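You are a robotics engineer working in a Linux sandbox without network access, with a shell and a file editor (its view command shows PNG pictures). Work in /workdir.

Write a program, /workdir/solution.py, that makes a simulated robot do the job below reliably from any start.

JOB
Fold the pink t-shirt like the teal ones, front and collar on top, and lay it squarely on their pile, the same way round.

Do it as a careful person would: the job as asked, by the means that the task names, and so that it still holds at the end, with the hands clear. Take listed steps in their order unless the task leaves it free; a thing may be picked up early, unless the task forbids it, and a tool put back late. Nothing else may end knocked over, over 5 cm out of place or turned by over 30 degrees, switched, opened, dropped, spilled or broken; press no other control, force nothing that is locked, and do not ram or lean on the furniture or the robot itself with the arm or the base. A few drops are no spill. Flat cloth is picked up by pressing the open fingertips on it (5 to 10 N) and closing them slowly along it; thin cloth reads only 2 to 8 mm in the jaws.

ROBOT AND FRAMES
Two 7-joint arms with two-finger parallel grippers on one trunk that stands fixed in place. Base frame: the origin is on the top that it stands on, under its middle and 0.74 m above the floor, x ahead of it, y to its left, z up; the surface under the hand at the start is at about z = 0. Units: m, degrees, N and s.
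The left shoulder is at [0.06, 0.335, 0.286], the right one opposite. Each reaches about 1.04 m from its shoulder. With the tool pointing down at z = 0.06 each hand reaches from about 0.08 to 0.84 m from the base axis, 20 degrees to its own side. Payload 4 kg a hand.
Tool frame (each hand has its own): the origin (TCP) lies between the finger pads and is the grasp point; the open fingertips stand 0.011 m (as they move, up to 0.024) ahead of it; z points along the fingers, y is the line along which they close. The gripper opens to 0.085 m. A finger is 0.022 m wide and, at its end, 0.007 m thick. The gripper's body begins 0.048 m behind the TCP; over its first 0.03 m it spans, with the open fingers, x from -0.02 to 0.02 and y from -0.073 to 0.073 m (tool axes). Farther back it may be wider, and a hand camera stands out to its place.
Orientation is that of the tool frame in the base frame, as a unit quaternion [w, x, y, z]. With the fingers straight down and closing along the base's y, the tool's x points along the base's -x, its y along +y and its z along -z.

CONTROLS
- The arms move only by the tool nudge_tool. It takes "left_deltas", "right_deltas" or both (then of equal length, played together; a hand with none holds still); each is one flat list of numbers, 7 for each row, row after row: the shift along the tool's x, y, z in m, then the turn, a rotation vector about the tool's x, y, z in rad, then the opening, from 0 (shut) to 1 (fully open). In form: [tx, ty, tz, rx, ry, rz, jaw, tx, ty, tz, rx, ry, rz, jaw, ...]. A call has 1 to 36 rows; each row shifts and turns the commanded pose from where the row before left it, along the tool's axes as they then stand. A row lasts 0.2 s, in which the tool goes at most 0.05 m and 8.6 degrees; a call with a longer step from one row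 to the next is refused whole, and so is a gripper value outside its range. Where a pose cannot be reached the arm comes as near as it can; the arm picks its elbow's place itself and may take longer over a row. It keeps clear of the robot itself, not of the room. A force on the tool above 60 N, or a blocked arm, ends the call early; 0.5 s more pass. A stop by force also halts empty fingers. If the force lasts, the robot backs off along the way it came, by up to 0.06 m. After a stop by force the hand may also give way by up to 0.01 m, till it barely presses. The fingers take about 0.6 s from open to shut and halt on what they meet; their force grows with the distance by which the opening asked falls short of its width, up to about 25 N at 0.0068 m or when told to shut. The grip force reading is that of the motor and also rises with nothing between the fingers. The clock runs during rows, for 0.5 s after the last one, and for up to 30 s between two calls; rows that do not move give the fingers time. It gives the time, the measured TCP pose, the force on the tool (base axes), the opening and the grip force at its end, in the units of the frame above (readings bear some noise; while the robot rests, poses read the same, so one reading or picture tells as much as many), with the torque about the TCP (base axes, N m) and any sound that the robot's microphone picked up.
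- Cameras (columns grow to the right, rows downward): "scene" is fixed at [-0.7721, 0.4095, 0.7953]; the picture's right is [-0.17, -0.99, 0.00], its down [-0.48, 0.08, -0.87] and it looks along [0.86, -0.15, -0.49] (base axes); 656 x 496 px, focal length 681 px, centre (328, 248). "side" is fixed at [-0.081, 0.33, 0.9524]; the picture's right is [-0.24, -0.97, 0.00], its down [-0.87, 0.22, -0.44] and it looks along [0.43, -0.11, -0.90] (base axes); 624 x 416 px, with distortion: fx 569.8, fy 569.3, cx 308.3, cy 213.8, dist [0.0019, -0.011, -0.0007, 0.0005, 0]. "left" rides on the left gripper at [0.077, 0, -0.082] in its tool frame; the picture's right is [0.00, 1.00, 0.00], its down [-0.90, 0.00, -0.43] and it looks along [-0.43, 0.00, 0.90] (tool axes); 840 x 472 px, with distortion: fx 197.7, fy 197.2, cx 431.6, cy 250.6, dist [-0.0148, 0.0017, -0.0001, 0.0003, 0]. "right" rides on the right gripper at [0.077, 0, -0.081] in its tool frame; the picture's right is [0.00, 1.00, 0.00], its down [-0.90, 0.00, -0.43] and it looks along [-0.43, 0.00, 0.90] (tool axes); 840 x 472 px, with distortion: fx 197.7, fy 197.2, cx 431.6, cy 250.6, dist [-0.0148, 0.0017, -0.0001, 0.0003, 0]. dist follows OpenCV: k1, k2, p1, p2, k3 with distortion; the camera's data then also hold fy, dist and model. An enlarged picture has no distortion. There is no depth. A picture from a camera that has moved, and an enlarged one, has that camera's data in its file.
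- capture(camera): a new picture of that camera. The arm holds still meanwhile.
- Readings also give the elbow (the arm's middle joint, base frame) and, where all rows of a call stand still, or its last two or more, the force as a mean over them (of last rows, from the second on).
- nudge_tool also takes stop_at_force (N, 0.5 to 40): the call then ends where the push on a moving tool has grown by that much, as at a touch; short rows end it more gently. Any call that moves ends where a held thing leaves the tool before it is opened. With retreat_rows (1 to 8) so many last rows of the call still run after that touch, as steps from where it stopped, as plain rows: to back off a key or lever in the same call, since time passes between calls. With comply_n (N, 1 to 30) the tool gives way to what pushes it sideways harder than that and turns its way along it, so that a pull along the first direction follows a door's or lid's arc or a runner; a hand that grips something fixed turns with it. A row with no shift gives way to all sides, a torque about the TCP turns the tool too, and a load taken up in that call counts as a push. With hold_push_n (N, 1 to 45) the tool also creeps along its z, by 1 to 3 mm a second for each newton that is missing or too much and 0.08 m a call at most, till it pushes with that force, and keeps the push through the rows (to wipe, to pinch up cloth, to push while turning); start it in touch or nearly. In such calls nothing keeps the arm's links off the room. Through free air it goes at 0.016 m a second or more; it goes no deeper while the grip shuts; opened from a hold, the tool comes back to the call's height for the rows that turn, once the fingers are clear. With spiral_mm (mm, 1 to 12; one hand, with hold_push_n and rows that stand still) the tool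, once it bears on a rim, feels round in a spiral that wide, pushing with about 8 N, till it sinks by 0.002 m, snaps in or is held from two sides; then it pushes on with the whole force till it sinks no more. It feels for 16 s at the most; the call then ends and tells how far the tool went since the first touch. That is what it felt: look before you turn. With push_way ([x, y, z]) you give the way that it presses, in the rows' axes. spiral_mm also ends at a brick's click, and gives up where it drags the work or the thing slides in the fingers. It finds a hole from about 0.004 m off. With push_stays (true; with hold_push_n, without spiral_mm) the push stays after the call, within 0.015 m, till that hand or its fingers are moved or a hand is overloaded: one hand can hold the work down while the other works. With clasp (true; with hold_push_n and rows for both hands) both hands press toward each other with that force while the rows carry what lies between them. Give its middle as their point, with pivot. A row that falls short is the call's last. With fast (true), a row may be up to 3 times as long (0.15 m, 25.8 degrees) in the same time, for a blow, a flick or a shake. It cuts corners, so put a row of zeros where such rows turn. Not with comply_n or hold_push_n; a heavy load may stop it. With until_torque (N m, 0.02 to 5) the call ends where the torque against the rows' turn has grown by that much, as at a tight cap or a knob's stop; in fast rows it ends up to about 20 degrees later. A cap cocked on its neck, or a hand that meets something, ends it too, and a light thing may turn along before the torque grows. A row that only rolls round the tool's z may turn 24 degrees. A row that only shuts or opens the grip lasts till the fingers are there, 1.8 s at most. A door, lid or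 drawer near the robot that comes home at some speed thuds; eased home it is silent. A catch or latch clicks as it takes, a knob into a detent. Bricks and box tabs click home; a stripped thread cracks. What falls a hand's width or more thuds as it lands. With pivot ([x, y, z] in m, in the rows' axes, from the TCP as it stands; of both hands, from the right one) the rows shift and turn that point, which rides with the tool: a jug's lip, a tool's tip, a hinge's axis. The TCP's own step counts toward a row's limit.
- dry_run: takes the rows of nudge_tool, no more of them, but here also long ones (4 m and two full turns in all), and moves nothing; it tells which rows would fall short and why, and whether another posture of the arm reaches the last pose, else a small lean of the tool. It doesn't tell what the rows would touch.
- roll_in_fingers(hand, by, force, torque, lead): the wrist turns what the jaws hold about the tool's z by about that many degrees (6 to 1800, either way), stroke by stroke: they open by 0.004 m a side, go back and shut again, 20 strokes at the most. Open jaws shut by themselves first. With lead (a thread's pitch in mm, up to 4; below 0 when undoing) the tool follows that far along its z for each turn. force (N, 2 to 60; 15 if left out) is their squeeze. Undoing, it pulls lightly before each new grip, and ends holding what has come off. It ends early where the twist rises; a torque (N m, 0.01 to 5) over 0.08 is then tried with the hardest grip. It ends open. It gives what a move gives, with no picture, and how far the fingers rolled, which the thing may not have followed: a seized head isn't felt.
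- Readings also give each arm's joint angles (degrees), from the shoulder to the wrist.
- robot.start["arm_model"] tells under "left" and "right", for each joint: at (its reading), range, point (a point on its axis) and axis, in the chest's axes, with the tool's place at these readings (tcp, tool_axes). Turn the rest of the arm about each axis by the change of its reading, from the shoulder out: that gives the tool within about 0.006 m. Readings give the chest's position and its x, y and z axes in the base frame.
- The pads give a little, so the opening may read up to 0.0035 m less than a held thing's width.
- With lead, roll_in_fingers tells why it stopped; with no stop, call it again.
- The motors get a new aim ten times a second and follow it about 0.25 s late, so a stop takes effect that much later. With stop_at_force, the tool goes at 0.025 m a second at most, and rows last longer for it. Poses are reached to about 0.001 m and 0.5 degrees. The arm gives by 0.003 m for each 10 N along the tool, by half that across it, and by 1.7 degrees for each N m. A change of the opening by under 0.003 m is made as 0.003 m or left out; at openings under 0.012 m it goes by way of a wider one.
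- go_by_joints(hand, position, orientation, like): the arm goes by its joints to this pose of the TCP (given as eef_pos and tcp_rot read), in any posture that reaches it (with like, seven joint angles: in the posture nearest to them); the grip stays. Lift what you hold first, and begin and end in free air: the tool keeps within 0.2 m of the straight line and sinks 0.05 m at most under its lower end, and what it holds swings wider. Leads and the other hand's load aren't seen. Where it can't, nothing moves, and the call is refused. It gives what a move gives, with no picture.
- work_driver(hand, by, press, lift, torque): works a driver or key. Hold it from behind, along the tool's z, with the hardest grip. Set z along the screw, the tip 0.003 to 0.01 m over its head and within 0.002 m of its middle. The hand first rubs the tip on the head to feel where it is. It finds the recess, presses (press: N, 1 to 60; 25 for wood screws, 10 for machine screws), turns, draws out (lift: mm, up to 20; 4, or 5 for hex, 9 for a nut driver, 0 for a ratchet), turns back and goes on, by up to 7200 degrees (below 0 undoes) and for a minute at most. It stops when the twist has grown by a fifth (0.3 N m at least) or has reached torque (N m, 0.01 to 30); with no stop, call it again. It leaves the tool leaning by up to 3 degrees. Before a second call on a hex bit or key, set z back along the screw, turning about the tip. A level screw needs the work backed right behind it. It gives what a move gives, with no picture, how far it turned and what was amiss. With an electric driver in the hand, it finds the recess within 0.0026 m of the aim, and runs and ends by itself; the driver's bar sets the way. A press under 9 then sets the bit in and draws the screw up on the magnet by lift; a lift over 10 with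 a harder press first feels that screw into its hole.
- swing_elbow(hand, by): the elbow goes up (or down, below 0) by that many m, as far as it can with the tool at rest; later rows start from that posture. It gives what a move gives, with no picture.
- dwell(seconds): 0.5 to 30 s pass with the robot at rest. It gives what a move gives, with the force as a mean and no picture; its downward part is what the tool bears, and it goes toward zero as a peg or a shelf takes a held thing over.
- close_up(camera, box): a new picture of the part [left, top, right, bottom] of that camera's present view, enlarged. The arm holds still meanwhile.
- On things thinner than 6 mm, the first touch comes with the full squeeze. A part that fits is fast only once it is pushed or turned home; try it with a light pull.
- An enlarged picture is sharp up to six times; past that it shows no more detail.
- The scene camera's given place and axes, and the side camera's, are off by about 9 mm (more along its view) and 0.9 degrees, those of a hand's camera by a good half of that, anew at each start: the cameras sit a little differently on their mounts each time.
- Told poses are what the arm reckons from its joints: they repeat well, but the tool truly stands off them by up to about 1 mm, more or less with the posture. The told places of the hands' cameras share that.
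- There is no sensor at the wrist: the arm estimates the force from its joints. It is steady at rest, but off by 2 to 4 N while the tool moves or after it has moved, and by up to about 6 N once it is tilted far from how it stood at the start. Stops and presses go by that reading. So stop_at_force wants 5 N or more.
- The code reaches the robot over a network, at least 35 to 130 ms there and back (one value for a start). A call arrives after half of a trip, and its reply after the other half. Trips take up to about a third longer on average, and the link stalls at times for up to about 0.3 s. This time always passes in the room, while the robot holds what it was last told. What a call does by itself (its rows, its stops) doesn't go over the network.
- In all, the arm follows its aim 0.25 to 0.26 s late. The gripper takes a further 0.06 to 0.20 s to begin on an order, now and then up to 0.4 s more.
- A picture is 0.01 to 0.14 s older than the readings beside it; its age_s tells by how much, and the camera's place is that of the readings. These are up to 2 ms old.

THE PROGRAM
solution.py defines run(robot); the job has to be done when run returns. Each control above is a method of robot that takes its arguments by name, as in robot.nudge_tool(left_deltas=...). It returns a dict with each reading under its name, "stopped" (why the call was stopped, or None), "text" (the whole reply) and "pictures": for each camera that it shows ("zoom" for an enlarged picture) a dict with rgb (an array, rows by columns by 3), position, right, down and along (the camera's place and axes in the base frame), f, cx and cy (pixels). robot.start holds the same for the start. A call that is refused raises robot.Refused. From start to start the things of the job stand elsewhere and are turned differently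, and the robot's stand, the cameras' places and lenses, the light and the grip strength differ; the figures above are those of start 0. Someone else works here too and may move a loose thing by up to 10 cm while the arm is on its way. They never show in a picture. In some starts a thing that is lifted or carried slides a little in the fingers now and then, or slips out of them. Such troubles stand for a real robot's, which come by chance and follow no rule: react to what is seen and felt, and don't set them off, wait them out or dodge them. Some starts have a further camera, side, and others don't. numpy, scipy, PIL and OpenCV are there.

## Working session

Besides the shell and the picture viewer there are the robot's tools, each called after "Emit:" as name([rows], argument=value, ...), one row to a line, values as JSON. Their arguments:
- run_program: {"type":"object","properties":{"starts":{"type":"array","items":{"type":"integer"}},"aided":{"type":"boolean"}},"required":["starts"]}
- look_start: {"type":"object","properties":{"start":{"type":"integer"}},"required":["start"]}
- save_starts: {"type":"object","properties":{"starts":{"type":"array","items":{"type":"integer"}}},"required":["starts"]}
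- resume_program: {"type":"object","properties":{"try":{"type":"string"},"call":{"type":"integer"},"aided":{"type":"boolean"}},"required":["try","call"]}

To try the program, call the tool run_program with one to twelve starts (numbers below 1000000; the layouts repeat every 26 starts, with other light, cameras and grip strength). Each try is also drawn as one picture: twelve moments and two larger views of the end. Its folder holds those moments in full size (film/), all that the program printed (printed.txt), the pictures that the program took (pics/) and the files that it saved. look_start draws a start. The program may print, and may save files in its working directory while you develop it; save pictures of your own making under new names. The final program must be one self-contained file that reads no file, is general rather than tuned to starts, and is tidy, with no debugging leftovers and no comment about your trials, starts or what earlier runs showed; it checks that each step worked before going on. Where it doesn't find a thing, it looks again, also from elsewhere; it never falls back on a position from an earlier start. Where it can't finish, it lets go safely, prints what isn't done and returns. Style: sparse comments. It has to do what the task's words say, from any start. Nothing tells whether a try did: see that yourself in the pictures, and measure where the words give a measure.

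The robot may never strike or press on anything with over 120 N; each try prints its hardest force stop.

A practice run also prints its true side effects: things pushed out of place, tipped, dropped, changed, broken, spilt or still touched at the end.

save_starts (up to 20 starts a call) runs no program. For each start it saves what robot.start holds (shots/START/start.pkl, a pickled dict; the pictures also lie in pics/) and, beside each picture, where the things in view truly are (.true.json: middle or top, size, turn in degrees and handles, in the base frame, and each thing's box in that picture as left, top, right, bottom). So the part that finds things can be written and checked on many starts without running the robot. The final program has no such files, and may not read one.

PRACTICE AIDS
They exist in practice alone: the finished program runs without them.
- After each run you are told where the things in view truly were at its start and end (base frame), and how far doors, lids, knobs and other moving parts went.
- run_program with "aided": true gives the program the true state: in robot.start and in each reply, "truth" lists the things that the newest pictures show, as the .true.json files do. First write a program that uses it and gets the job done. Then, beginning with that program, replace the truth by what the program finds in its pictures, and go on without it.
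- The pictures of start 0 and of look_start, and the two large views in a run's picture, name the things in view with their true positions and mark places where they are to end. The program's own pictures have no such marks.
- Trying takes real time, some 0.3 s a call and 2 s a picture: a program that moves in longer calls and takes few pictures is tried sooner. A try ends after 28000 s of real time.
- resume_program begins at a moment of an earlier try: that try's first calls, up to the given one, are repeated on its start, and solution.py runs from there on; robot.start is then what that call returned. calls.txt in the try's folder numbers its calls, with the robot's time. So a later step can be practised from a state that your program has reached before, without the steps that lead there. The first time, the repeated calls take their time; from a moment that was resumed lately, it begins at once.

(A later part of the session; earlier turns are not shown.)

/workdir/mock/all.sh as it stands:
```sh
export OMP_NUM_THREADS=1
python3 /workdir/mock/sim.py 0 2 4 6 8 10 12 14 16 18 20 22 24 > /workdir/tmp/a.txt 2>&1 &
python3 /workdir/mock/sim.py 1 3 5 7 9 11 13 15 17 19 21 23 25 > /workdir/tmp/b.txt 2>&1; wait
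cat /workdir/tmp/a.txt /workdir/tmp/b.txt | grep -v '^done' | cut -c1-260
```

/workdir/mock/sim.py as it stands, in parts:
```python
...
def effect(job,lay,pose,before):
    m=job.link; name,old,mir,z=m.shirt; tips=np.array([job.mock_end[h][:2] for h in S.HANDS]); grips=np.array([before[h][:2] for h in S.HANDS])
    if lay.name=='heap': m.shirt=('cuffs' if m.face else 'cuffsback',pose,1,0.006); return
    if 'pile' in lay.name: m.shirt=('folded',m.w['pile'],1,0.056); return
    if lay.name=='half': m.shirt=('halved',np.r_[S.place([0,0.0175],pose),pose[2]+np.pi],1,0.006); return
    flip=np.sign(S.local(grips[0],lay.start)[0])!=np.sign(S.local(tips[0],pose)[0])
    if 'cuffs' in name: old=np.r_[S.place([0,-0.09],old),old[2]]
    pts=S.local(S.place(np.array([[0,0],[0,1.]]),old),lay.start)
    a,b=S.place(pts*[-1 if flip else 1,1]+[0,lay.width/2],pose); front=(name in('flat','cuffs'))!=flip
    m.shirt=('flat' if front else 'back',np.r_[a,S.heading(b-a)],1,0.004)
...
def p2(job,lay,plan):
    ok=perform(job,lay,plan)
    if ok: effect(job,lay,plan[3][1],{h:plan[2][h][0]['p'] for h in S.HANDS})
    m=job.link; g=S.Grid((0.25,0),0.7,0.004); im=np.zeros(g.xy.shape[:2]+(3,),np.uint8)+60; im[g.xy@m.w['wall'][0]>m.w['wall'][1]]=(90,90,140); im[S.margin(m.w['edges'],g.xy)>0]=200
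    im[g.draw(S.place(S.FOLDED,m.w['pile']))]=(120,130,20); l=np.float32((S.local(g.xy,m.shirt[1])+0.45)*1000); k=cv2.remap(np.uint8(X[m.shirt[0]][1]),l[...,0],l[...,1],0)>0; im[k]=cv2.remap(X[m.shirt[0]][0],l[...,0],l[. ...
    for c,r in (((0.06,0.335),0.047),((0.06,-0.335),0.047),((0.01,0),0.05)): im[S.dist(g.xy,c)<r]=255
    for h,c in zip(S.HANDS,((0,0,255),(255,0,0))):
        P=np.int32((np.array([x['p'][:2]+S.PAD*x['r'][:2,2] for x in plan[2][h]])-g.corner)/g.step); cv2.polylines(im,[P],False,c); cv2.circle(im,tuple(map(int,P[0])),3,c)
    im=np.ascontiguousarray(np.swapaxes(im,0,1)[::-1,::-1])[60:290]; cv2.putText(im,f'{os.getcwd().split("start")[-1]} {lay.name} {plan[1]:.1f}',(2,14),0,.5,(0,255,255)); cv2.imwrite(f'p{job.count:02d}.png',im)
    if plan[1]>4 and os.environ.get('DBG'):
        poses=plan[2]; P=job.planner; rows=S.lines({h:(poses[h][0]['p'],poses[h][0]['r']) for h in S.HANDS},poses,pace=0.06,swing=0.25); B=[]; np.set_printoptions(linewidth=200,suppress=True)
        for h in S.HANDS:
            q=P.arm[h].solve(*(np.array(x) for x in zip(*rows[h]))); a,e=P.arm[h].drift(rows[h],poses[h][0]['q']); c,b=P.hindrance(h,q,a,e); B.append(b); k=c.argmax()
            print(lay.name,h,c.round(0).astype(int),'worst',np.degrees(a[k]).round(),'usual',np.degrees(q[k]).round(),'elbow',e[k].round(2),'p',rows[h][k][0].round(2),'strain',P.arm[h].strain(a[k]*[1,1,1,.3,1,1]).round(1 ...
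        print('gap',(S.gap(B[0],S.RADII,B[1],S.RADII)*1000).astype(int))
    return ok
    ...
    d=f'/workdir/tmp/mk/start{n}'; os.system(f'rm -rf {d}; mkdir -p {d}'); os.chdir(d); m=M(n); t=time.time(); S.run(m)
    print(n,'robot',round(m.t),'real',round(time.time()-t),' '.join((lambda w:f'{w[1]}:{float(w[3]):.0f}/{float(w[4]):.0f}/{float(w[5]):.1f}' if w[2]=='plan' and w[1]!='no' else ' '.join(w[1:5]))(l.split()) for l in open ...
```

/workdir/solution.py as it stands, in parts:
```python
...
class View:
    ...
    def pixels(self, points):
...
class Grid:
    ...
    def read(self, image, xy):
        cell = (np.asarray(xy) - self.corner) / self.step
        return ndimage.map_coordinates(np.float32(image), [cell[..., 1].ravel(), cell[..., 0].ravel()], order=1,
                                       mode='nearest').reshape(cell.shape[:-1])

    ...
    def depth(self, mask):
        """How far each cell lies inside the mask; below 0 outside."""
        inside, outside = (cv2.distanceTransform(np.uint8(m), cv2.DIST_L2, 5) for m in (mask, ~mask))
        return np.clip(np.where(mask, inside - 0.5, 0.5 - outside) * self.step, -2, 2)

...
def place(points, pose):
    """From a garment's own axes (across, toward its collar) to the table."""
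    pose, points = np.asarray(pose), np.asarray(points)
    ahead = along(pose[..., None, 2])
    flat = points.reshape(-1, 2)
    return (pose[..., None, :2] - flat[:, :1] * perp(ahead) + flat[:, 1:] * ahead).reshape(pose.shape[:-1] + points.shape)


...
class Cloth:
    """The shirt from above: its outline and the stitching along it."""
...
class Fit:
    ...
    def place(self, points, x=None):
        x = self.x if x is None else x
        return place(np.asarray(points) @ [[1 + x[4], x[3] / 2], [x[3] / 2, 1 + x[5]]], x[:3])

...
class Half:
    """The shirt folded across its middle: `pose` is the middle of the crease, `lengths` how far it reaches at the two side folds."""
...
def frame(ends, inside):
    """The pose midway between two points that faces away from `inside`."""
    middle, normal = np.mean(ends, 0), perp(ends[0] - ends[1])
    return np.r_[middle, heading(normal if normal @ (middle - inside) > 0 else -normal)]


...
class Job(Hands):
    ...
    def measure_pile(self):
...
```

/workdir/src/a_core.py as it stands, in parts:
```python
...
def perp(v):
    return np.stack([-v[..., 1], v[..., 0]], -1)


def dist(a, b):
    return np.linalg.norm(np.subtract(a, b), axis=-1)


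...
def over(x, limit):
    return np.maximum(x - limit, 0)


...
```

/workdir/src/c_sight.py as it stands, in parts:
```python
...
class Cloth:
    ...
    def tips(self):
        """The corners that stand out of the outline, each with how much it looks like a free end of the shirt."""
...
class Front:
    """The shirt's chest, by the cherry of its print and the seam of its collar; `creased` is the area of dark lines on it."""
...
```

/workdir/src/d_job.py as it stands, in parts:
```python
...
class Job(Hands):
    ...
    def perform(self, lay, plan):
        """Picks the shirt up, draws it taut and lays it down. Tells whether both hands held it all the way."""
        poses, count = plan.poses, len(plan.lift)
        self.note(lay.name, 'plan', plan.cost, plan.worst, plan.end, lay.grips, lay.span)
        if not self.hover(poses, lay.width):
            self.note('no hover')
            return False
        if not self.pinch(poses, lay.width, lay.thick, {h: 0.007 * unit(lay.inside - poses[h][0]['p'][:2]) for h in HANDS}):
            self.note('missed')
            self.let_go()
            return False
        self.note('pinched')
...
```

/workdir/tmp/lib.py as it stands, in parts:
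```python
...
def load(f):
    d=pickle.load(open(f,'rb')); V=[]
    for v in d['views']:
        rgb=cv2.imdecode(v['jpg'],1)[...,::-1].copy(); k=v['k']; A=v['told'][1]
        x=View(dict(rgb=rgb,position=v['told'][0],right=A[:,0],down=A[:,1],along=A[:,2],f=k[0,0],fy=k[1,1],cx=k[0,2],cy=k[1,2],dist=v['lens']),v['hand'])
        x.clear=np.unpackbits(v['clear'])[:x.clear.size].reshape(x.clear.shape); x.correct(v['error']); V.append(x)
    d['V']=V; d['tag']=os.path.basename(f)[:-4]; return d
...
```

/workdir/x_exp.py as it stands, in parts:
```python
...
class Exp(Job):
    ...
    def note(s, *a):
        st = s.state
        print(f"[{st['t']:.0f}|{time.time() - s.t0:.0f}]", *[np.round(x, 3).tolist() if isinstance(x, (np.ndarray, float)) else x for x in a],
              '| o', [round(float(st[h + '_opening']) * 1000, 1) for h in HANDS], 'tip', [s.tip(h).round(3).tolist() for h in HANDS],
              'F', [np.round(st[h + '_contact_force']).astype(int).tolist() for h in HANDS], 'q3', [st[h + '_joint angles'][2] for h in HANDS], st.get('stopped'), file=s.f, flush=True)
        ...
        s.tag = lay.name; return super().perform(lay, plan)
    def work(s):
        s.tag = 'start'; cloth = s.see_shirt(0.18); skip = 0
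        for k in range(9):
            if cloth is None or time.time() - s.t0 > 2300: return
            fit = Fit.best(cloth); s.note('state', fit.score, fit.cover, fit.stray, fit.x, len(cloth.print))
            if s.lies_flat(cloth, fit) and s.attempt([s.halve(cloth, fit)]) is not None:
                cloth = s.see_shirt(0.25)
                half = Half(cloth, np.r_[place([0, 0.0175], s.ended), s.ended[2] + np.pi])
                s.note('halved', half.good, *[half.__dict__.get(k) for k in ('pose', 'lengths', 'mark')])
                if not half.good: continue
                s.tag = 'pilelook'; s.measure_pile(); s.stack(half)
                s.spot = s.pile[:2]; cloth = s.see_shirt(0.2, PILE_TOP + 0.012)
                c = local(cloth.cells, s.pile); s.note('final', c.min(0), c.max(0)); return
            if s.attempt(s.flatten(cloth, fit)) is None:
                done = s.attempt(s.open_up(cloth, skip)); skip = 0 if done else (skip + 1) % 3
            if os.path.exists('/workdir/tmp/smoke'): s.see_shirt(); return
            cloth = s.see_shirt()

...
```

```bash
cd /workdir; cat tmp/mkx.py | head -40; python3 - <<'EOF'
import pickle
W,X=pickle.load(open('/workdir/mock/world.pkl','rb')); print({k:(v[0].shape,v[0].dtype,v[1].shape,v[1].dtype) for k,v in X.items()})
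EOF
grep -n "def \|short" mock/mockbot.py | head -40
```

```text
exec(open('/workdir/tmp/lib.py').read())
W,X=pickle.load(open('/workdir/mock/world.pkl','rb'))
def grab(f,pose_fn):
    d=load(f); c=Cloth(d['V'],d['spot'],d['edges']); pose=pose_fn(c)
    l=np.dstack(np.meshgrid(np.arange(901),np.arange(901)))/1000-0.45; xy=place(l,pose); v=d['V'][0]
    u,w=v.pixels(np.dstack([xy,xy[...,0]*0+0.004])); return cv2.remap(v.rgb,u,w,1), c.grid.read(c.mask,xy)>0.5
X['cuffs']=grab('/workdir/runs/013_start14/k08_heap.pkl',lambda c:np.array([0.30,-0.336,4.712]))
X['cuffsback']=(np.where(((X['cuffs'][0][...,0].astype(int)-X['cuffs'][0][...,1]<30)|(X['cuffs'][0][...,0]<110))[...,None],np.median(X['cuffs'][0][X['cuffs'][1]],0),X['cuffs'][0]).astype(np.uint8),X['cuffs'][1])
im,m=X['flat']; im2,m2=im[::-1].copy(),m[::-1].copy(); top=np.arange(901)[:,None]>=450
X['halved']=(np.where((m&top)[...,None],im,im2),(m|m2)&top)
pickle.dump((W,X),open('/workdir/mock/world.pkl','wb'))
sheet([cv2.resize(X[k][0][...,::-1]*np.uint8(X[k][1])[...,None],(300,300)) for k in X],5)
{'heap': ((901, 901, 3), dtype('uint8'), (901, 901), dtype('bool')), 'half': ((901, 901, 3), dtype('uint8'), (901, 901), dtype('bool')), 'back': ((901, 901, 3), dtype('uint8'), (901, 901), dtype('bool')), 'flat': ((901, 901, 3), dtype('uint8'), (901, 901), dtype('bool')), 'strip': ((901, 901, 3), dtype('uint8'), (901, 901), dtype('bool')), 'folded': ((901, 901, 3), dtype('uint8'), (901, 901), dtype('bool')), 'teal': ((901, 901, 3), dtype('uint8'), (901, 901), dtype('bool')), 'cuffs': ((901, 901, 3), dtype('uint8'), (901, 901), dtype('bool')), 'cuffsback': ((901, 901, 3), dtype('uint8'), (901, 901), dtype('bool')), 'halved': ((901, 901, 3), dtype('uint8'), (901, 901), dtype('bool'))}
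9:    def __init__(s, n):
14:    def reading(s, stopped=None):
21:    def moved(s, jaws, opts): return None
22:    def nudge_tool(s, left_deltas=None, right_deltas=None, **o):
37:                if e > 2e-3 or (q < lim[:, 0]).any() or (q > lim[:, 1]).any(): print('MOCK: short', h, round(e, 4), np.degrees(q).round())
46:    def go_by_joints(s, hand, position, orientation, like=None):
52:    def dwell(s, seconds): s.t += seconds; return s.reading()
53:    def capture(s, camera):
55:    def close_up(s, camera, box):
```

```bash
cd /workdir; cat > tmp/mkx2.py <<'EOF'
exec(open('/workdir/tmp/lib.py').read())
W,X=pickle.load(open('/workdir/mock/world.pkl','rb'))
def grab(f,pose_fn,fl=0):
    d=load(f); c=Cloth(d['V'],d['spot'],d['edges'],fl); pose=pose_fn(c,d)
    l=np.dstack(np.meshgrid(np.arange(901),np.arange(901)))/1000-0.45; xy=place(l,pose); v=d['V'][0]
    u,w=v.pixels(np.dstack([xy,xy[...,0]*0+fl+0.006])); im=cv2.remap(v.rgb,u,w,1)
    t=np.median(im[(c.grid.read(c.grid.depth(c.mask),xy)<-0.03)&(c.grid.read(c.grid.depth(c.mask),xy)>-0.05)],0)
    return np.uint8(np.clip(im/t*170,0,255)), c.grid.read(c.mask,xy)>0.5
X['halved']=grab('/workdir/runs/014_start9/k06_half.pkl',lambda c,d:Half(c,Front(c)).pose)
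X['folded']=grab('/workdir/runs/014_start9/k08_pile.pkl',lambda c,d:d['pile'],0.054)
pickle.dump((W,X),open('/workdir/mock/world.pkl','wb'))
EOF
python3 tmp/mkx2.py
python3 - <<'EOF'
p='mock/sim.py'; s=open(p).read()
s=s.replace("lay.name=='heap'","lay.name=='ends'").replace("    flip=np.sign","    lay.start=S.frame(lay.grips,lay.inside); flip=np.sign").replace("plan[3][1]","plan.end")
s=s.replace("""f'{w[1]}:{float(w[3]):.0f}/{float(w[4]):.0f}/{float(w[5]):.1f}' if w[2]=='plan' and w[1]!='no' else ' '.join(w[1:5]))(l.split()) for l in open('log.txt') if ' plan ' in l)""","""f'{w[1]}:{float(w[3]):.0f}/{float(w[4]):.1f}' if w[2]=='plan' else '('+' '.join(w[1:4])+')')(l.split()) for l in open('log.txt') if ' plan ' in l or 'SHORT' in l or 'result' in l or ' option ' in l and (l.split()[3]=='None' or float(l.split()[3])>6))""")
open(p,'w').write(s)
p='x_exp.py'; s=open(p).read()
s=s[:s.index('    def work(s):')]+'''    def measure_pile(s):
        tag, s.tag = s.tag, 'pilelook'; r = super().measure_pile(); s.tag = tag if s.history else 'start'; return r
    def late(s): return time.time() - s.t0 > s.P['late'] or (s.history and os.path.exists('/workdir/tmp/smoke'))

def E(**k): return dict(dict(sweep=0.008, land=-0.02, xr=-0.19, hr=0.15, late=3600), **k)
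VARIANTS = {}

def run(robot):
    n = int(os.getcwd().split('start')[-1]); s = Exp(robot, VARIANTS.get(n, E()))
    r = s.work(); s.note('result', r); print('done', r, s.history, round(time.time() - s.t0))
'''
open(p,'w').write(s)
EOF
grep -n "text" mock/mockbot.py | head -3; cat src/[a-d]_*.py x_exp.py > solution.py; python3 mock/sim.py 3 && cut -c1-200 tmp/mk/start3/log.txt
```

```text
15:        d = dict(t=s.t, stopped=stopped, text='', pictures={})
done None ['ends', 'hem', 'half', 'pile'] 16
3 robot 135 real 16 ends:19/0.1 hem:30/0.2 half:12/0.0 pile:8/0.1 (result None |)
[19|2] pile [0.282, 0.097, 3.088] 0.001 29.05 | o [85.0, 85.0] tip [[0.302, 0.136, 0.318], [0.221, -0.03, 0.238]] F [[0, 0, 0], [0, 0, 0]] q3 [-5.7, 0.1] None
[26|3] flaws ['it is not on the pile'] 0.0 | o [85.0, 85.0] tip [[0.244, -0.148, 0.238], [0.245, -0.399, 0.238]] F [[0, 0, 0], [0, 0, 0]] q3 [0.0, 0.2] None
[26|3] half False False None None None None None | o [85.0, 85.0] tip [[0.244, -0.148, 0.238], [0.245, -0.399, 0.238]] F [[0, 0, 0], [0, 0, 0]] q3 [0.0, 0.2] None
[26|3] state 0.276 0.199 0.0 [0.1, -0.253, 5.889, -0.005, -0.009, 0.004] 0 | o [85.0, 85.0] tip [[0.244, -0.148, 0.238], [0.245, -0.399, 0.238]] F [[0, 0, 0], [0, 0, 0]] q3 [0.0, 0.2] None
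[26|5] option ends 0.107 | o [85.0, 85.0] tip [[0.244, -0.148, 0.238], [0.245, -0.399, 0.238]] F [[0, 0, 0], [0, 0, 0]] q3 [0.0, 0.2] None
[26|5] ends plan 18.721 0.107 [0.12, -0.28, 3.403] [[0.258, -0.187], [0.266, -0.366]] 0.33 | o [85.0, 85.0] tip [[0.244, -0.148, 0.238], [0.245, -0.399, 0.238]] F [[0, 0, 0], [0, 0, 0]] q3 [0.0, 0.2] 
[34|5] pinched | o [4.0, 4.0] tip [[0.258, -0.187, 0.013], [0.266, -0.366, 0.017]] F [[0, 0, 0], [0, 0, 0]] q3 [5.5, 1.8] None
[38|5] up True | o [4.0, 4.0] tip [[0.529, -0.068, 0.42], [0.58, -0.259, 0.42]] F [[0, 0, 0], [0, 0, 0]] q3 [9.2, -3.3] None
[42|5] stretched 0.34 | o [4.0, 4.0] tip [[0.511, 0.001, 0.42], [0.599, -0.328, 0.42]] F [[0, 0, 0], [0, 0, 0]] q3 [9.4, -1.6] None
[48|5] laid True | o [4.0, 4.0] tip [[0.076, -0.116, 0.012], [0.164, -0.444, 0.012]] F [[0, 0, 0], [0, 0, 0]] q3 [2.4, 10.4] None
[53|6] flaws ['it is not on the pile'] 0.0 | o [85.0, 85.0] tip [[0.206, -0.115, 0.458], [0.284, -0.371, 0.458]] F [[0, 0, 0], [0, 0, 0]] q3 [10.3, 0.8] None
[53|6] half False False None None None None None | o [85.0, 85.0] tip [[0.206, -0.115, 0.458], [0.284, -0.371, 0.458]] F [[0, 0, 0], [0, 0, 0]] q3 [10.3, 0.8] None
[53|6] state 0.931 0.704 0.0 [0.222, -0.26, 3.422, -0.015, -0.028, 0.0] 275 | o [85.0, 85.0] tip [[0.206, -0.115, 0.458], [0.284, -0.371, 0.458]] F [[0, 0, 0], [0, 0, 0]] q3 [10.3, 0.8] None
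[53|8] option hem 0.151 | o [85.0, 85.0] tip [[0.206, -0.115, 0.458], [0.284, -0.371, 0.458]] F [[0, 0, 0], [0, 0, 0]] q3 [10.3, 0.8] None
[53|8] hem plan 29.788 0.151 [0.42, -0.38, 5.236] [[0.364, -0.069], [0.442, -0.345]] 0.288 | o [85.0, 85.0] tip [[0.206, -0.115, 0.458], [0.284, -0.371, 0.458]] F [[0, 0, 0], [0, 0, 0]] q3 [10.3, 0.8]
[59|8] pinched | o [4.0, 4.0] tip [[0.364, -0.069, 0.009], [0.442, -0.345, 0.007]] F [[0, 0, 0], [0, 0, 0]] q3 [8.1, -5.4] None
[64|8] up True | o [4.0, 4.0] tip [[0.32, 0.081, 0.419], [0.071, -0.063, 0.419]] F [[0, 0, 0], [0, 0, 0]] q3 [-3.9, -37.6] None
[65|8] stretched 0.298 | o [4.0, 4.0] tip [[0.324, 0.084, 0.419], [0.066, -0.065, 0.419]] F [[0, 0, 0], [0, 0, 0]] q3 [-3.5, -37.7] None
[70|8] laid True | o [4.0, 4.0] tip [[0.549, -0.305, 0.012], [0.291, -0.454, 0.012]] F [[0, 0, 0], [0, 0, 0]] q3 [2.7, 8.8] None
[75|9] flaws ['it is not on the pile'] 0.0 | o [85.0, 85.0] tip [[0.346, -0.093, 0.458], [0.269, -0.345, 0.458]] F [[0, 0, 0], [0, 0, 0]] q3 [1.3, 6.6] None
[75|9] half False False None None None None None | o [85.0, 85.0] tip [[0.346, -0.093, 0.458], [0.269, -0.345, 0.458]] F [[0, 0, 0], [0, 0, 0]] q3 [1.3, 6.6] None
[75|9] state 1.517 0.997 0.0 [0.333, -0.218, 2.08, 0.001, -0.005, -0.005] 536 | o [85.0, 85.0] tip [[0.346, -0.093, 0.458], [0.269, -0.345, 0.458]] F [[0, 0, 0], [0, 0, 0]] q3 [1.3, 6.6] None
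[75|12] option half 0.035 | o [85.0, 85.0] tip [[0.346, -0.093, 0.458], [0.269, -0.345, 0.458]] F [[0, 0, 0], [0, 0, 0]] q3 [1.3, 6.6] None
[75|12] half plan 12.052 0.035 [0.48, -0.34, 0.0] [[0.451, -0.131], [0.197, -0.273]] 0.292 | o [85.0, 85.0] tip [[0.346, -0.093, 0.458], [0.269, -0.345, 0.458]] F [[0, 0, 0], [0, 0, 0]] q3 [1.3, 6.6] 
[83|12] pinched | o [4.0, 4.0] tip [[0.451, -0.131, 0.009], [0.197, -0.273, 0.012]] F [[0, 0, 0], [0, 0, 0]] q3 [-8.3, 0.4] None
[86|12] up True | o [4.0, 4.0] tip [[0.13, -0.194, 0.24], [0.13, -0.486, 0.24]] F [[0, 0, 0], [0, 0, 0]] q3 [4.9, 21.7] None
[87|12] stretched 0.3 | o [4.0, 4.0] tip [[0.13, -0.19, 0.24], [0.13, -0.49, 0.24]] F [[0, 0, 0], [0, 0, 0]] q3 [4.9, 22.3] None
[91|13] laid True | o [4.0, 4.0] tip [[0.48, -0.19, 0.012], [0.48, -0.49, 0.012]] F [[0, 0, 0], [0, 0, 0]] q3 [9.2, 15.0] None
[97|13] flaws ['it is not on the pile'] 0.0 | o [85.0, 85.0] tip [[0.337, -0.214, 0.398], [0.417, -0.466, 0.398]] F [[0, 0, 0], [0, 0, 0]] q3 [10.6, 0.1] None
[97|13] half True True {1: np.float64(0.19331421412384536), -1: np.float64(0.19146911613123982)} {1: np.float64(0.2125544494307347), -1: np.float64(0.2142959552319189)} 0.01 0.214 (np.float64(-0.16759
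[104|14] pile [0.281, 0.097, 3.089] 0.001 40.954 | o [85.0, 85.0] tip [[0.3, 0.223, 0.238], [0.3, -0.029, 0.238]] F [[0, 0, 0], [0, 0, 0]] q3 [0.1, 0.1] None
[104|15] option pile 0.102 | o [85.0, 85.0] tip [[0.3, 0.223, 0.238], [0.3, -0.029, 0.238]] F [[0, 0, 0], [0, 0, 0]] q3 [0.1, 0.1] None
[104|15] pile plan 7.615 0.102 [0.288, 0.169, 1.518] [[0.297, -0.25], [0.485, -0.251]] 0.187 | o [85.0, 85.0] tip [[0.3, 0.223, 0.238], [0.3, -0.029, 0.238]] F [[0, 0, 0], [0, 0, 0]] q3 [0.1, 0.1] Non
[117|15] pinched | o [4.0, 4.0] tip [[0.297, -0.25, 0.011], [0.485, -0.251, 0.013]] F [[0, 0, 0], [0, 0, 0]] q3 [0.0, -0.0] None
[121|15] up True | o [4.0, 4.0] tip [[0.194, 0.154, 0.385], [0.381, 0.144, 0.384]] F [[0, 0, 0], [0, 0, 0]] q3 [-0.3, -12.1] None
[122|15] stretched 0.193 | o [4.0, 4.0] tip [[0.191, 0.154, 0.384], [0.384, 0.144, 0.384]] F [[0, 0, 0], [0, 0, 0]] q3 [-0.5, -12.0] None
[127|15] laid True | o [4.0, 4.0] tip [[0.192, 0.174, 0.062], [0.385, 0.164, 0.062]] F [[0, 0, 0], [0, 0, 0]] q3 [-2.2, -8.3] None
[135|16] flaws [] [-0.089, -0.115, 0.094, 0.105, 0.002, 0.002, 0.002, 0.004, 0.937, -0.011, 0.016, 0.003] | o [85.0, 85.0] tip [[0.299, 0.118, 0.318], [0.227, -0.048, 0.318]] F [[0, 0, 0], [0, 0, 0]] 
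[135|16] result None | o [85.0, 85.0] tip [[0.299, 0.118, 0.318], [0.227, -0.048, 0.318]] F [[0, 0, 0], [0, 0, 0]] q3 [8.1, 0.2] None
```

```bash
cd /workdir; cat > tmp/h3.py <<'EOF'
exec(open('/workdir/tmp/lib.py').read())
for f in sorted(glob.glob('/workdir/runs/01[345]_start*/k*_start.pkl')):
    d=load(f); c=Cloth(d['V'],d['spot'],d['edges'])
    P=[]
    for (a,x),(b,y) in itertools.combinations(c.tips(),2):
        apart, across = dist(a, b), np.mean((c.cells - a) @ perp(b - a) > 0); m=min(across,1-across)
        if apart>0.13: P.append((round(2.5 * min(apart, 0.18) + 0.5 * min(apart, 0.3) + x+y - over(m, 0.25),3),round(apart,3),round(m,2)))
    P.sort(reverse=True); print(f.split('/')[3],[tuple(map(float,p)) for p in P[:3]])
EOF
python3 tmp/h3.py; bash mock/all.sh
```

```text
013_start1 [(0.585, 0.187, 0.27), (0.533, 0.206, 0.34), (0.511, 0.15, 0.18)]
013_start13 [(0.581, 0.186, 0.28), (0.533, 0.205, 0.34), (0.507, 0.149, 0.17)]
013_start14 [(0.606, 0.184, 0.22), (0.534, 0.209, 0.34), (0.506, 0.15, 0.16)]
013_start17 [(0.607, 0.185, 0.22), (0.525, 0.21, 0.35), (0.514, 0.151, 0.16)]
013_start19 [(0.603, 0.182, 0.24), (0.546, 0.205, 0.33), (0.503, 0.147, 0.17)]
013_start2 [(0.603, 0.18, 0.23), (0.53, 0.204, 0.34), (0.506, 0.147, 0.17)]
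013_start21 [(0.605, 0.181, 0.22), (0.541, 0.206, 0.33), (0.52, 0.152, 0.17)]
013_start23 [(0.605, 0.182, 0.22), (0.516, 0.206, 0.36), (0.503, 0.155, 0.12)]
013_start24 [(0.598, 0.178, 0.22), (0.534, 0.204, 0.34), (0.502, 0.147, 0.17)]
013_start4 [(0.579, 0.187, 0.28), (0.541, 0.205, 0.33), (0.519, 0.152, 0.18)]
013_start5 [(0.602, 0.18, 0.23), (0.588, 0.194, 0.27), (0.546, 0.203, 0.33)]
013_start7 [(0.607, 0.184, 0.23), (0.55, 0.209, 0.32), (0.525, 0.154, 0.17)]
014_start0 [(0.579, 0.188, 0.28), (0.545, 0.157, 0.16), (0.539, 0.209, 0.34)]
014_start1 [(0.603, 0.181, 0.23), (0.54, 0.207, 0.33), (0.519, 0.152, 0.17)]
014_start10 [(0.606, 0.185, 0.22), (0.528, 0.154, 0.16), (0.525, 0.21, 0.35)]
014_start11 [(0.585, 0.191, 0.27), (0.523, 0.16, 0.1), (0.522, 0.211, 0.35)]
014_start12 [(0.592, 0.182, 0.23), (0.542, 0.157, 0.16), (0.533, 0.206, 0.34)]
014_start16 [(0.585, 0.188, 0.27), (0.532, 0.208, 0.34), (0.51, 0.15, 0.17)]
014_start2 [(0.604, 0.18, 0.22), (0.532, 0.203, 0.34), (0.504, 0.147, 0.17)]
014_start3 [(0.58, 0.186, 0.28), (0.534, 0.164, 0.12), (0.523, 0.204, 0.35)]
014_start4 [(0.602, 0.18, 0.22), (0.536, 0.204, 0.34), (0.517, 0.152, 0.17)]
014_start5 [(0.602, 0.179, 0.23), (0.543, 0.203, 0.33), (0.508, 0.148, 0.17)]
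014_start7 [(0.583, 0.188, 0.27), (0.534, 0.208, 0.34), (0.528, 0.155, 0.17)]
014_start9 [(0.583, 0.192, 0.28), (0.527, 0.154, 0.17), (0.52, 0.21, 0.35)]
0 robot 148 real 15 ends:22/2.9 hem:20/0.0 half:12/0.0 pile:9/0.9 (result None |)
2 robot 128 real 15 ends:9/0.0 hem:10/0.1 half:9/0.0 pile:9/0.0 (result None |)
4 robot 141 real 15 ends:9/0.0 hem:9/0.1 half:8/0.0 pile:8/0.0 (result None |)
6 robot 146 real 15 ends:21/0.8 hem:33/1.0 half:12/0.0 pile:14/2.1 (result None |)
8 robot 141 real 15 ends:22/3.3 hem:38/0.2 half:11/0.1 pile:7/0.9 (result None |)
10 robot 149 real 14 ends:14/0.0 hem:26/0.1 half:10/0.0 pile:7/0.0 (result None |)
12 robot 146 real 14 ends:16/0.5 hem:9/0.0 half:7/0.0 pile:10/0.3 (result None |)
14 robot 142 real 14 ends:11/0.0 hem:19/0.1 half:9/0.0 pile:7/0.0 (result None |)
MOCK: short right 0.0007 [ 51.  77. -28.  -1.  11. 116. -57.]
MOCK: short right 0.0001 [ 51.  56. -29.  16.  11. 117. -68.]
MOCK: short right 0.0001 [ 51.  51. -29.  21.  10. 118. -72.]
MOCK: short right 0.0001 [ 50.  45. -29.  27.  10. 117. -75.]
16 robot 145 real 15 ends:14/0.8 hem:21/0.7 half:7/0.0 pile:7/0.1 (result None |)
18 robot 138 real 14 ends:20/2.0 hem:23/0.0 half:11/0.0 pile:7/0.3 (result None |)
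20 robot 149 real 15 ends:18/0.3 hem:26/0.0 half:10/0.0 pile:7/0.1 (result None |)
22 robot 168 real 20 ends:17/0.0 hem:32/0.0 half:12/0.0 (option pile 6.663) half:18/0.9 pile:9/1.8 (result None |)
24 robot 155 real 15 ends:9/0.0 hem:16/0.1 half:6/0.0 pile:8/0.0 (result None |)
1 robot 141 real 16 ends:11/0.0 hem:30/0.1 half:10/0.0 pile:8/0.0 (result None |)
3 robot 135 real 15 ends:19/0.1 hem:30/0.2 half:12/0.0 pile:8/0.1 (result None |)
5 robot 149 real 15 ends:9/0.0 hem:12/0.1 half:8/0.0 pile:11/0.4 (result None |)
7 robot 132 real 15 ends:11/0.2 hem:10/1.4 half:6/0.0 pile:8/0.1 (result None |)
9 robot 140 real 15 ends:20/0.0 hem:33/0.1 half:12/0.3 pile:8/0.7 (result None |)
11 robot 129 real 15 ends:21/0.1 hem:43/0.0 half:9/0.4 pile:6/0.2 (result None |)
MOCK: short right 0.0002 [ 62.  75. -29.   1.  26.  89. -77.]
13 robot 149 real 15 ends:9/0.0 hem:12/0.1 half:7/0.0 pile:9/0.0 (result None |)
15 robot 138 real 14 ends:20/0.0 hem:37/0.0 half:12/0.1 pile:7/1.3 (result None |)
17 robot 133 real 15 ends:9/0.0 hem:12/0.1 half:8/0.0 pile:6/0.8 (result None |)
19 robot 142 real 15 ends:10/0.1 hem:13/0.1 half:7/0.0 pile:8/0.0 (result None |)
21 robot 130 real 15 ends:9/0.0 hem:11/0.1 half:6/0.0 pile:8/1.4 (result None |)
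23 robot 130 real 15 ends:9/0.0 hem:11/0.1 half:7/0.0 pile:7/0.1 (result None |)
25 robot 140 real 15 ends:17/1.4 hem:14/0.1 half:9/0.3 pile:10/0.1 (result None |)
```

Emit:
run_program(starts=[104,107,110,112,116,117,119,122,124,125,126,129])

```text
start 104: the program ran to its end; ended at 280 s after 109 calls; force stops 1, the hardest at 60 N; side effects: none; picture: runs/015_start104/film.png
truly, at the start (base frame, m): pink t-shirt middle [0.183, 0.16, 0.028], its own corners (two of the hem, then the upper outer ends) [[0.125, 0.19, 0.002], [0.136, 0.099, 0.002], [0.161, 0.066, 0.001], [0.156, 0.249, 0.001]], the middle of its top edge [0.277, 0.121, 0.002], 21% lying open; folded teal t-shirt middle [0.247, -0.147, 0.031], turned -65.0 degrees; folded teal t-shirt middle [0.255, -0.141, 0.01], turned -67.0 degrees; wrapped brownie middle [0.705, 0.1, 0.014], turned -90.0 degrees
truly, at the end (base frame, m): pink t-shirt middle [0.234, -0.166, 0.057], its own corners (two of the hem, then the upper outer ends) [[0.324, -0.101, 0.044], [0.318, -0.125, 0.043], [0.22, -0.138, 0.043], [0.251, -0.201, 0.064]], the middle of its top edge [0.328, -0.107, 0.048], 29% lying open; folded teal t-shirt middle [0.247, -0.147, 0.031], turned -65.0 degrees; folded teal t-shirt middle [0.255, -0.141, 0.01], turned -67.0 degrees
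truly, parts that move: pink mailer right inner wall turns from 90 (shut) to 0 (open) degrees: 0 at the start, 0 to 0 on the way, 0 at the end; pink mailer right front ear turns from 90 (shut) to 0 (open) degrees: -0 at the start, -0 to -0 on the way, -0 at the end; pink mailer right wall top turns from 90 (shut) to 0 (open) degrees: 0 at the start, 0 to 0 on the way, 0 at the end
done None ['ends', 'hem', 'half', 'ends', 'hem', 'half', 'pile'] 2096

start 107: the program ran to its end; ended at 176 s after 69 calls; force stops 0; side effects: none; picture: runs/015_start107/film.png
truly, at the start (base frame, m): pink t-shirt middle [0.222, -0.273, 0.028], its own corners (two of the hem, then the upper outer ends) [[0.275, -0.312, 0.002], [0.278, -0.22, 0.002], [0.258, -0.184, 0.001], [0.235, -0.366, 0.001]], the middle of its top edge [0.135, -0.22, 0.002], 20% lying open; folded teal t-shirt middle [0.282, 0.096, 0.031], turned 87.0 degrees; folded teal t-shirt middle [0.272, 0.096, 0.01], turned 85.0 degrees
truly, at the end (base frame, m): pink t-shirt middle [0.288, 0.099, 0.057], its own corners (two of the hem, then the upper outer ends) [[0.177, 0.093, 0.043], [0.187, 0.119, 0.043], [0.252, 0.07, 0.058], [0.291, 0.131, 0.042]], the middle of its top edge [0.183, 0.096, 0.055], 26% lying open; folded teal t-shirt middle [0.282, 0.096, 0.031], turned 87.0 degrees; folded teal t-shirt middle [0.272, 0.096, 0.01], turned 85.0 degrees
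done None ['ends', 'hem', 'half', 'pile'] 1723

start 110: the program ran to its end; ended at 193 s after 69 calls; force stops 0; side effects: none; picture: runs/015_start110/film.png
truly, at the start (base frame, m): pink t-shirt middle [0.249, -0.205, 0.028], its own corners (two of the hem, then the upper outer ends) [[0.307, -0.235, 0.002], [0.296, -0.144, 0.002], [0.272, -0.111, 0.001], [0.276, -0.294, 0.001]], the middle of its top edge [0.155, -0.165, 0.002], 20% lying open; folded teal t-shirt middle [0.237, 0.098, 0.031], turned 76.0 degrees; folded teal t-shirt middle [0.228, 0.098, 0.01], turned 74.0 degrees
truly, at the end (base frame, m): pink t-shirt middle [0.243, 0.094, 0.056], its own corners (two of the hem, then the upper outer ends) [[0.163, 0.133, 0.043], [0.183, 0.159, 0.047], [0.217, 0.063, 0.062], [0.228, 0.127, 0.043]], the middle of its top edge [0.131, 0.113, 0.051], 27% lying open; folded teal t-shirt middle [0.237, 0.098, 0.031], turned 76.0 degrees; folded teal t-shirt middle [0.228, 0.098, 0.01], turned 74.0 degrees
done None ['ends', 'hem', 'half', 'pile'] 1679

start 112: the program ran to its end; ended at 208 s after 85 calls; force stops 0; side effects: none; picture: runs/015_start112/film.png
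truly, at the start (base frame, m): pink t-shirt middle [0.205, -0.194, 0.028], its own corners (two of the hem, then the upper outer ends) [[0.27, -0.191, 0.002], [0.215, -0.117, 0.002], [0.178, -0.101, 0.001], [0.273, -0.258, 0.001]], the middle of its top edge [0.103, -0.206, 0.002], 20% lying open; folded teal t-shirt middle [0.269, 0.112, 0.031], turned 78.0 degrees; folded teal t-shirt middle [0.259, 0.113, 0.01], turned 75.0 degrees
truly, at the end (base frame, m): pink t-shirt middle [0.278, 0.111, 0.054], its own corners (two of the hem, then the upper outer ends) [[0.183, 0.132, 0.043], [0.185, 0.157, 0.043], [0.253, 0.086, 0.056], [0.269, 0.139, 0.048]], the middle of its top edge [0.166, 0.128, 0.049], 27% lying open; folded teal t-shirt middle [0.269, 0.112, 0.031], turned 78.0 degrees; folded teal t-shirt middle [0.259, 0.113, 0.01], turned 75.0 degrees
done None ['ends', 'hem', 'half', 'half', 'pile'] 1705

start 116: the program ran to its end; ended at 178 s after 71 calls; force stops 0; side effects: none; picture: runs/015_start116/film.png
truly, at the start (base frame, m): pink t-shirt middle [0.177, 0.084, 0.028], its own corners (two of the hem, then the upper outer ends) [[0.114, 0.101, 0.002], [0.144, 0.014, 0.002], [0.175, -0.013, 0.001], [0.131, 0.165, 0.001]], the middle of its top edge [0.277, 0.065, 0.002], 21% lying open
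truly, at the end (base frame, m): pink t-shirt middle [0.256, -0.308, 0.053], its own corners (two of the hem, then the upper outer ends) [[0.359, -0.301, 0.043], [0.351, -0.332, 0.043], [0.273, -0.26, 0.051], [0.281, -0.333, 0.043]], the middle of its top edge [0.37, -0.311, 0.051], 26% lying open; folded teal t-shirt middle [0.262, -0.307, 0.031], turned -92.0 degrees; folded teal t-shirt middle [0.272, -0.306, 0.01], turned -95.0 degrees
truly, parts that move: pink mailer right inner wall turns from 90 (shut) to 0 (open) degrees: 0 at the start, 0 to 0 on the way, 0 at the end; pink mailer right wall top turns from 90 (shut) to 0 (open) degrees: 0 at the start, 0 to 0 on the way, 0 at the end; pink mailer right front ear turns from 90 (shut) to 0 (open) degrees: -0 at the start, -0 to -0 on the way, -0 at the end; pink mailer right outer wall turns from 90 (shut) to 0 (open) degrees: -0 at the start, -0 to -0 on the way, -0 at the end; pink mailer right back ear turns from 90 (shut) to 0 (open) degrees: 0 at the start, 0 to 0 on the way, 0 at the end
done None ['ends', 'hem', 'half', 'pile'] 1533

start 117: the program ran to its end; ended at 192 s after 74 calls; force stops 0; side effects: none; picture: runs/015_start117/film.png
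truly, at the start (base frame, m): pink t-shirt middle [0.274, -0.031, 0.028], its own corners (two of the hem, then the upper outer ends) [[0.339, -0.039, 0.002], [0.298, 0.043, 0.002], [0.264, 0.065, 0.001], [0.33, -0.106, 0.001]], the middle of its top edge [0.172, -0.025, 0.002], 20% lying open; folded teal t-shirt middle [0.3, 0.326, 0.031], turned 76.0 degrees; folded teal t-shirt middle [0.29, 0.326, 0.01], turned 73.0 degrees
truly, at the end (base frame, m): pink t-shirt middle [0.305, 0.325, 0.057], its own corners (two of the hem, then the upper outer ends) [[0.21, 0.348, 0.043], [0.204, 0.401, 0.043], [0.294, 0.289, 0.061], [0.289, 0.358, 0.042]], the middle of its top edge [0.203, 0.351, 0.052], 27% lying open; folded teal t-shirt middle [0.3, 0.326, 0.031], turned 76.0 degrees; folded teal t-shirt middle [0.29, 0.326, 0.01], turned 73.0 degrees
done None ['ends', 'hem', 'half', 'pile'] 1772

start 119: the program ran to its end; ended at 181 s after 69 calls; force stops 0; side effects: none; picture: runs/015_start119/film.png
truly, at the start (base frame, m): pink t-shirt middle [0.294, -0.267, 0.028], its own corners (two of the hem, then the upper outer ends) [[0.359, -0.261, 0.002], [0.3, -0.19, 0.002], [0.262, -0.176, 0.001], [0.365, -0.328, 0.001]], the middle of its top edge [0.193, -0.285, 0.002], 20% lying open; folded teal t-shirt middle [0.237, 0.06, 0.031], turned 65.0 degrees; folded teal t-shirt middle [0.228, 0.055, 0.01], turned 63.0 degrees
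truly, at the end (base frame, m): pink t-shirt middle [0.247, 0.053, 0.054], its own corners (two of the hem, then the upper outer ends) [[0.168, 0.11, 0.043], [0.165, 0.149, 0.043], [0.221, 0.011, 0.054], [0.235, 0.091, 0.042]], the middle of its top edge [0.149, 0.102, 0.05], 28% lying open; folded teal t-shirt middle [0.237, 0.06, 0.031], turned 66.0 degrees; folded teal t-shirt middle [0.228, 0.055, 0.01], turned 63.0 degrees
done None ['ends', 'hem', 'half', 'pile'] 1691

start 122: the program ran to its end; ended at 593 s after 218 calls; force stops 0; side effects: none; picture: runs/015_start122/film.png
truly, at the start (base frame, m): pink t-shirt middle [0.24, 0.249, 0.028], its own corners (two of the hem, then the upper outer ends) [[0.175, 0.258, 0.002], [0.214, 0.176, 0.002], [0.248, 0.153, 0.001], [0.185, 0.325, 0.001]], the middle of its top edge [0.341, 0.241, 0.002], 21% lying open; folded teal t-shirt middle [0.255, -0.118, 0.031], turned -110.0 degrees; folded teal t-shirt middle [0.264, -0.115, 0.01], turned -112.0 degrees; wrapped brownie middle [0.705, 0.1, 0.014], turned -90.0 degrees
truly, at the end (base frame, m): pink t-shirt middle [0.231, 0.289, 0.014], its own corners (two of the hem, then the upper outer ends) [[0.296, 0.25, 0.001], [0.277, 0.287, 0.002], [0.228, 0.29, 0.006], [0.363, 0.139, 0.001]], the middle of its top edge [0.11, 0.199, 0.002], 41% lying open
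truly, parts that move: pink mailer right inner wall turns from 90 (shut) to 0 (open) degrees: 0 at the start, 0 to 0 on the way, 0 at the end; pink mailer right wall top turns from 90 (shut) to 0 (open) degrees: 0 at the start, 0 to 0 on the way, 0 at the end; pink mailer right outer wall turns from 90 (shut) to 0 (open) degrees: -0 at the start, -0 to -0 on the way, -0 at the end; pink mailer right front ear turns from 90 (shut) to 0 (open) degrees: -0 at the start, -0 to -0 on the way, -0 at the end; pink mailer right back ear turns from 90 (shut) to 0 (open) degrees: 0 at the start, 0 to 0 on the way, 0 at the end; pink mailer front wall turns from 90 (shut) to 0 (open) degrees: 0 at the start, 0 to 0 on the way, 0 at the end; pink mailer right lid wing turns from 90 (shut) to 0 (open) degrees: 0 at the start, 0 to 0 on the way, 0 at the end
done the pink shirt is not finished: it is not on the pile ['ends', 'hem', 'half', 'pile', 'ends', 'ends', 'ends', 'ends', 'ends', 'side', 'ends', 'shoulders', 'hem', 'half', 'pile', 'ends'] 3833

start 124: the program ran to its end; ended at 341 s after 126 calls; force stops 0; side effects: none; picture: runs/015_start124/film.png
truly, at the start (base frame, m): pink t-shirt middle [0.238, 0.168, 0.028], its own corners (two of the hem, then the upper outer ends) [[0.173, 0.18, 0.002], [0.21, 0.096, 0.002], [0.243, 0.072, 0.001], [0.186, 0.246, 0.001]], the middle of its top edge [0.339, 0.157, 0.002], 21% lying open; folded teal t-shirt middle [0.217, -0.105, 0.031], turned -69.0 degrees; folded teal t-shirt middle [0.225, -0.096, 0.01], turned -71.0 degrees; wrapped brownie middle [0.705, 0.1, 0.014], turned -90.0 degrees
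truly, at the end (base frame, m): pink t-shirt middle [0.205, -0.111, 0.059], its own corners (two of the hem, then the upper outer ends) [[0.286, -0.059, 0.043], [0.257, -0.064, 0.043], [0.221, -0.088, 0.043], [0.265, -0.114, 0.068]], the middle of its top edge [0.309, -0.073, 0.047], 26% lying open; folded teal t-shirt middle [0.217, -0.105, 0.031], turned -69.0 degrees; folded teal t-shirt middle [0.225, -0.096, 0.01], turned -71.0 degrees
truly, parts that move: pink mailer right inner wall turns from 90 (shut) to 0 (open) degrees: 0 at the start, 0 to 0 on the way, 0 at the end; pink mailer right wall top turns from 90 (shut) to 0 (open) degrees: 0 at the start, 0 to 0 on the way, 0 at the end; pink mailer right front ear turns from 90 (shut) to 0 (open) degrees: -0 at the start, -0 to -0 on the way, -0 at the end; pink mailer right outer wall turns from 90 (shut) to 0 (open) degrees: -0 at the start, -0 to -0 on the way, -0 at the end
done None ['ends', 'hem', 'hem', 'side', 'ends', 'shoulders', 'half', 'pile'] 2342

start 125: the program ran to its end; ended at 178 s after 69 calls; force stops 0; side effects: none; picture: runs/015_start125/film.png
truly, at the start (base frame, m): pink t-shirt middle [0.24, -0.059, 0.028], its own corners (two of the hem, then the upper outer ends) [[0.303, -0.076, 0.002], [0.274, 0.011, 0.002], [0.243, 0.038, 0.001], [0.285, -0.141, 0.001]], the middle of its top edge [0.14, -0.04, 0.002], 21% lying open
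truly, at the end (base frame, m): pink t-shirt middle [0.327, 0.376, 0.056], its own corners (two of the hem, then the upper outer ends) [[0.237, 0.302, 0.047], [0.246, 0.349, 0.043], [0.34, 0.363, 0.042], [0.281, 0.402, 0.066]], the middle of its top edge [0.225, 0.334, 0.047], 27% lying open; folded teal t-shirt middle [0.319, 0.365, 0.031], turned 115.0 degrees; folded teal t-shirt middle [0.312, 0.358, 0.01], turned 112.0 degrees
truly, parts that move: pink mailer right inner wall turns from 90 (shut) to 0 (open) degrees: 0 at the start, 0 to 0 on the way, 0 at the end
done None ['ends', 'hem', 'half', 'pile'] 1581

start 126: the program ran to its end; ended at 590 s after 227 calls; force stops 0; side effects: none; picture: runs/015_start126/film.png
truly, at the start (base frame, m): pink t-shirt middle [0.25, -0.195, 0.028], its own corners (two of the hem, then the upper outer ends) [[0.315, -0.204, 0.002], [0.275, -0.122, 0.002], [0.241, -0.099, 0.001], [0.305, -0.271, 0.001]], the middle of its top edge [0.148, -0.188, 0.002], 21% lying open; folded teal t-shirt middle [0.26, 0.065, 0.031], turned 122.0 degrees; folded teal t-shirt middle [0.255, 0.06, 0.01], turned 120.0 degrees
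truly, at the end (base frame, m): pink t-shirt middle [0.303, -0.262, 0.006], its own corners (two of the hem, then the upper outer ends) [[0.48, -0.175, 0.007], [0.33, -0.45, 0.002], [0.222, -0.411, 0.001], [0.406, -0.067, 0.003]], the middle of its top edge [0.391, -0.316, 0.008], 55% lying open; folded teal t-shirt middle [0.26, 0.065, 0.031], turned 122.0 degrees
truly, parts that move: pink mailer right inner wall turns from 90 (shut) to 0 (open) degrees: 0 at the start, 0 to 0 on the way, 0 at the end
done the pink shirt is not finished: it is not on the pile ['ends', 'hem', 'half', 'half', 'ends', 'hem', 'half', 'half', 'pile', 'ends', 'ends', 'ends', 'hem', 'half', 'half'] 3728

start 129: the program ran to its end; ended at 186 s after 69 calls; force stops 0; side effects: none; picture: runs/015_start129/film.png
truly, at the start (base frame, m): pink t-shirt middle [0.187, 0.154, 0.028], its own corners (two of the hem, then the upper outer ends) [[0.135, 0.194, 0.002], [0.13, 0.102, 0.002], [0.148, 0.065, 0.001], [0.177, 0.246, 0.001]], the middle of its top edge [0.272, 0.097, 0.002], 20% lying open
truly, at the end (base frame, m): pink t-shirt middle [0.256, -0.365, 0.056], its own corners (two of the hem, then the upper outer ends) [[0.354, -0.39, 0.043], [0.343, -0.42, 0.043], [0.296, -0.336, 0.061], [0.268, -0.403, 0.043]], the middle of its top edge [0.365, -0.382, 0.053], 26% lying open; folded teal t-shirt middle [0.262, -0.366, 0.031], turned -100.0 degrees; folded teal t-shirt middle [0.272, -0.368, 0.01], turned -103.0 degrees
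truly, parts that move: pink mailer right inner wall turns from 90 (shut) to 0 (open) degrees: 0 at the start, 0 to 0 on the way, 0 at the end; pink mailer right wall top turns from 90 (shut) to 0 (open) degrees: 0 at the start, 0 to 0 on the way, 0 at the end; pink mailer right front ear turns from 90 (shut) to 0 (open) degrees: -0 at the start, -0 to -0 on the way, -0 at the end; pink mailer right outer wall turns from 90 (shut) to 0 (open) degrees: -0 at the start, -0 to -0 on the way, -0 at the end; pink mailer right back ear turns from 90 (shut) to 0 (open) degrees: 0 at the start, 0 to 0 on the way, 0 at the end; pink mailer right lid wing turns from 90 (shut) to 0 (open) degrees: 0 at the start, 0 to 0 on the way, 0 at the end
done None ['ends', 'hem', 'half', 'pile'] 1750
```

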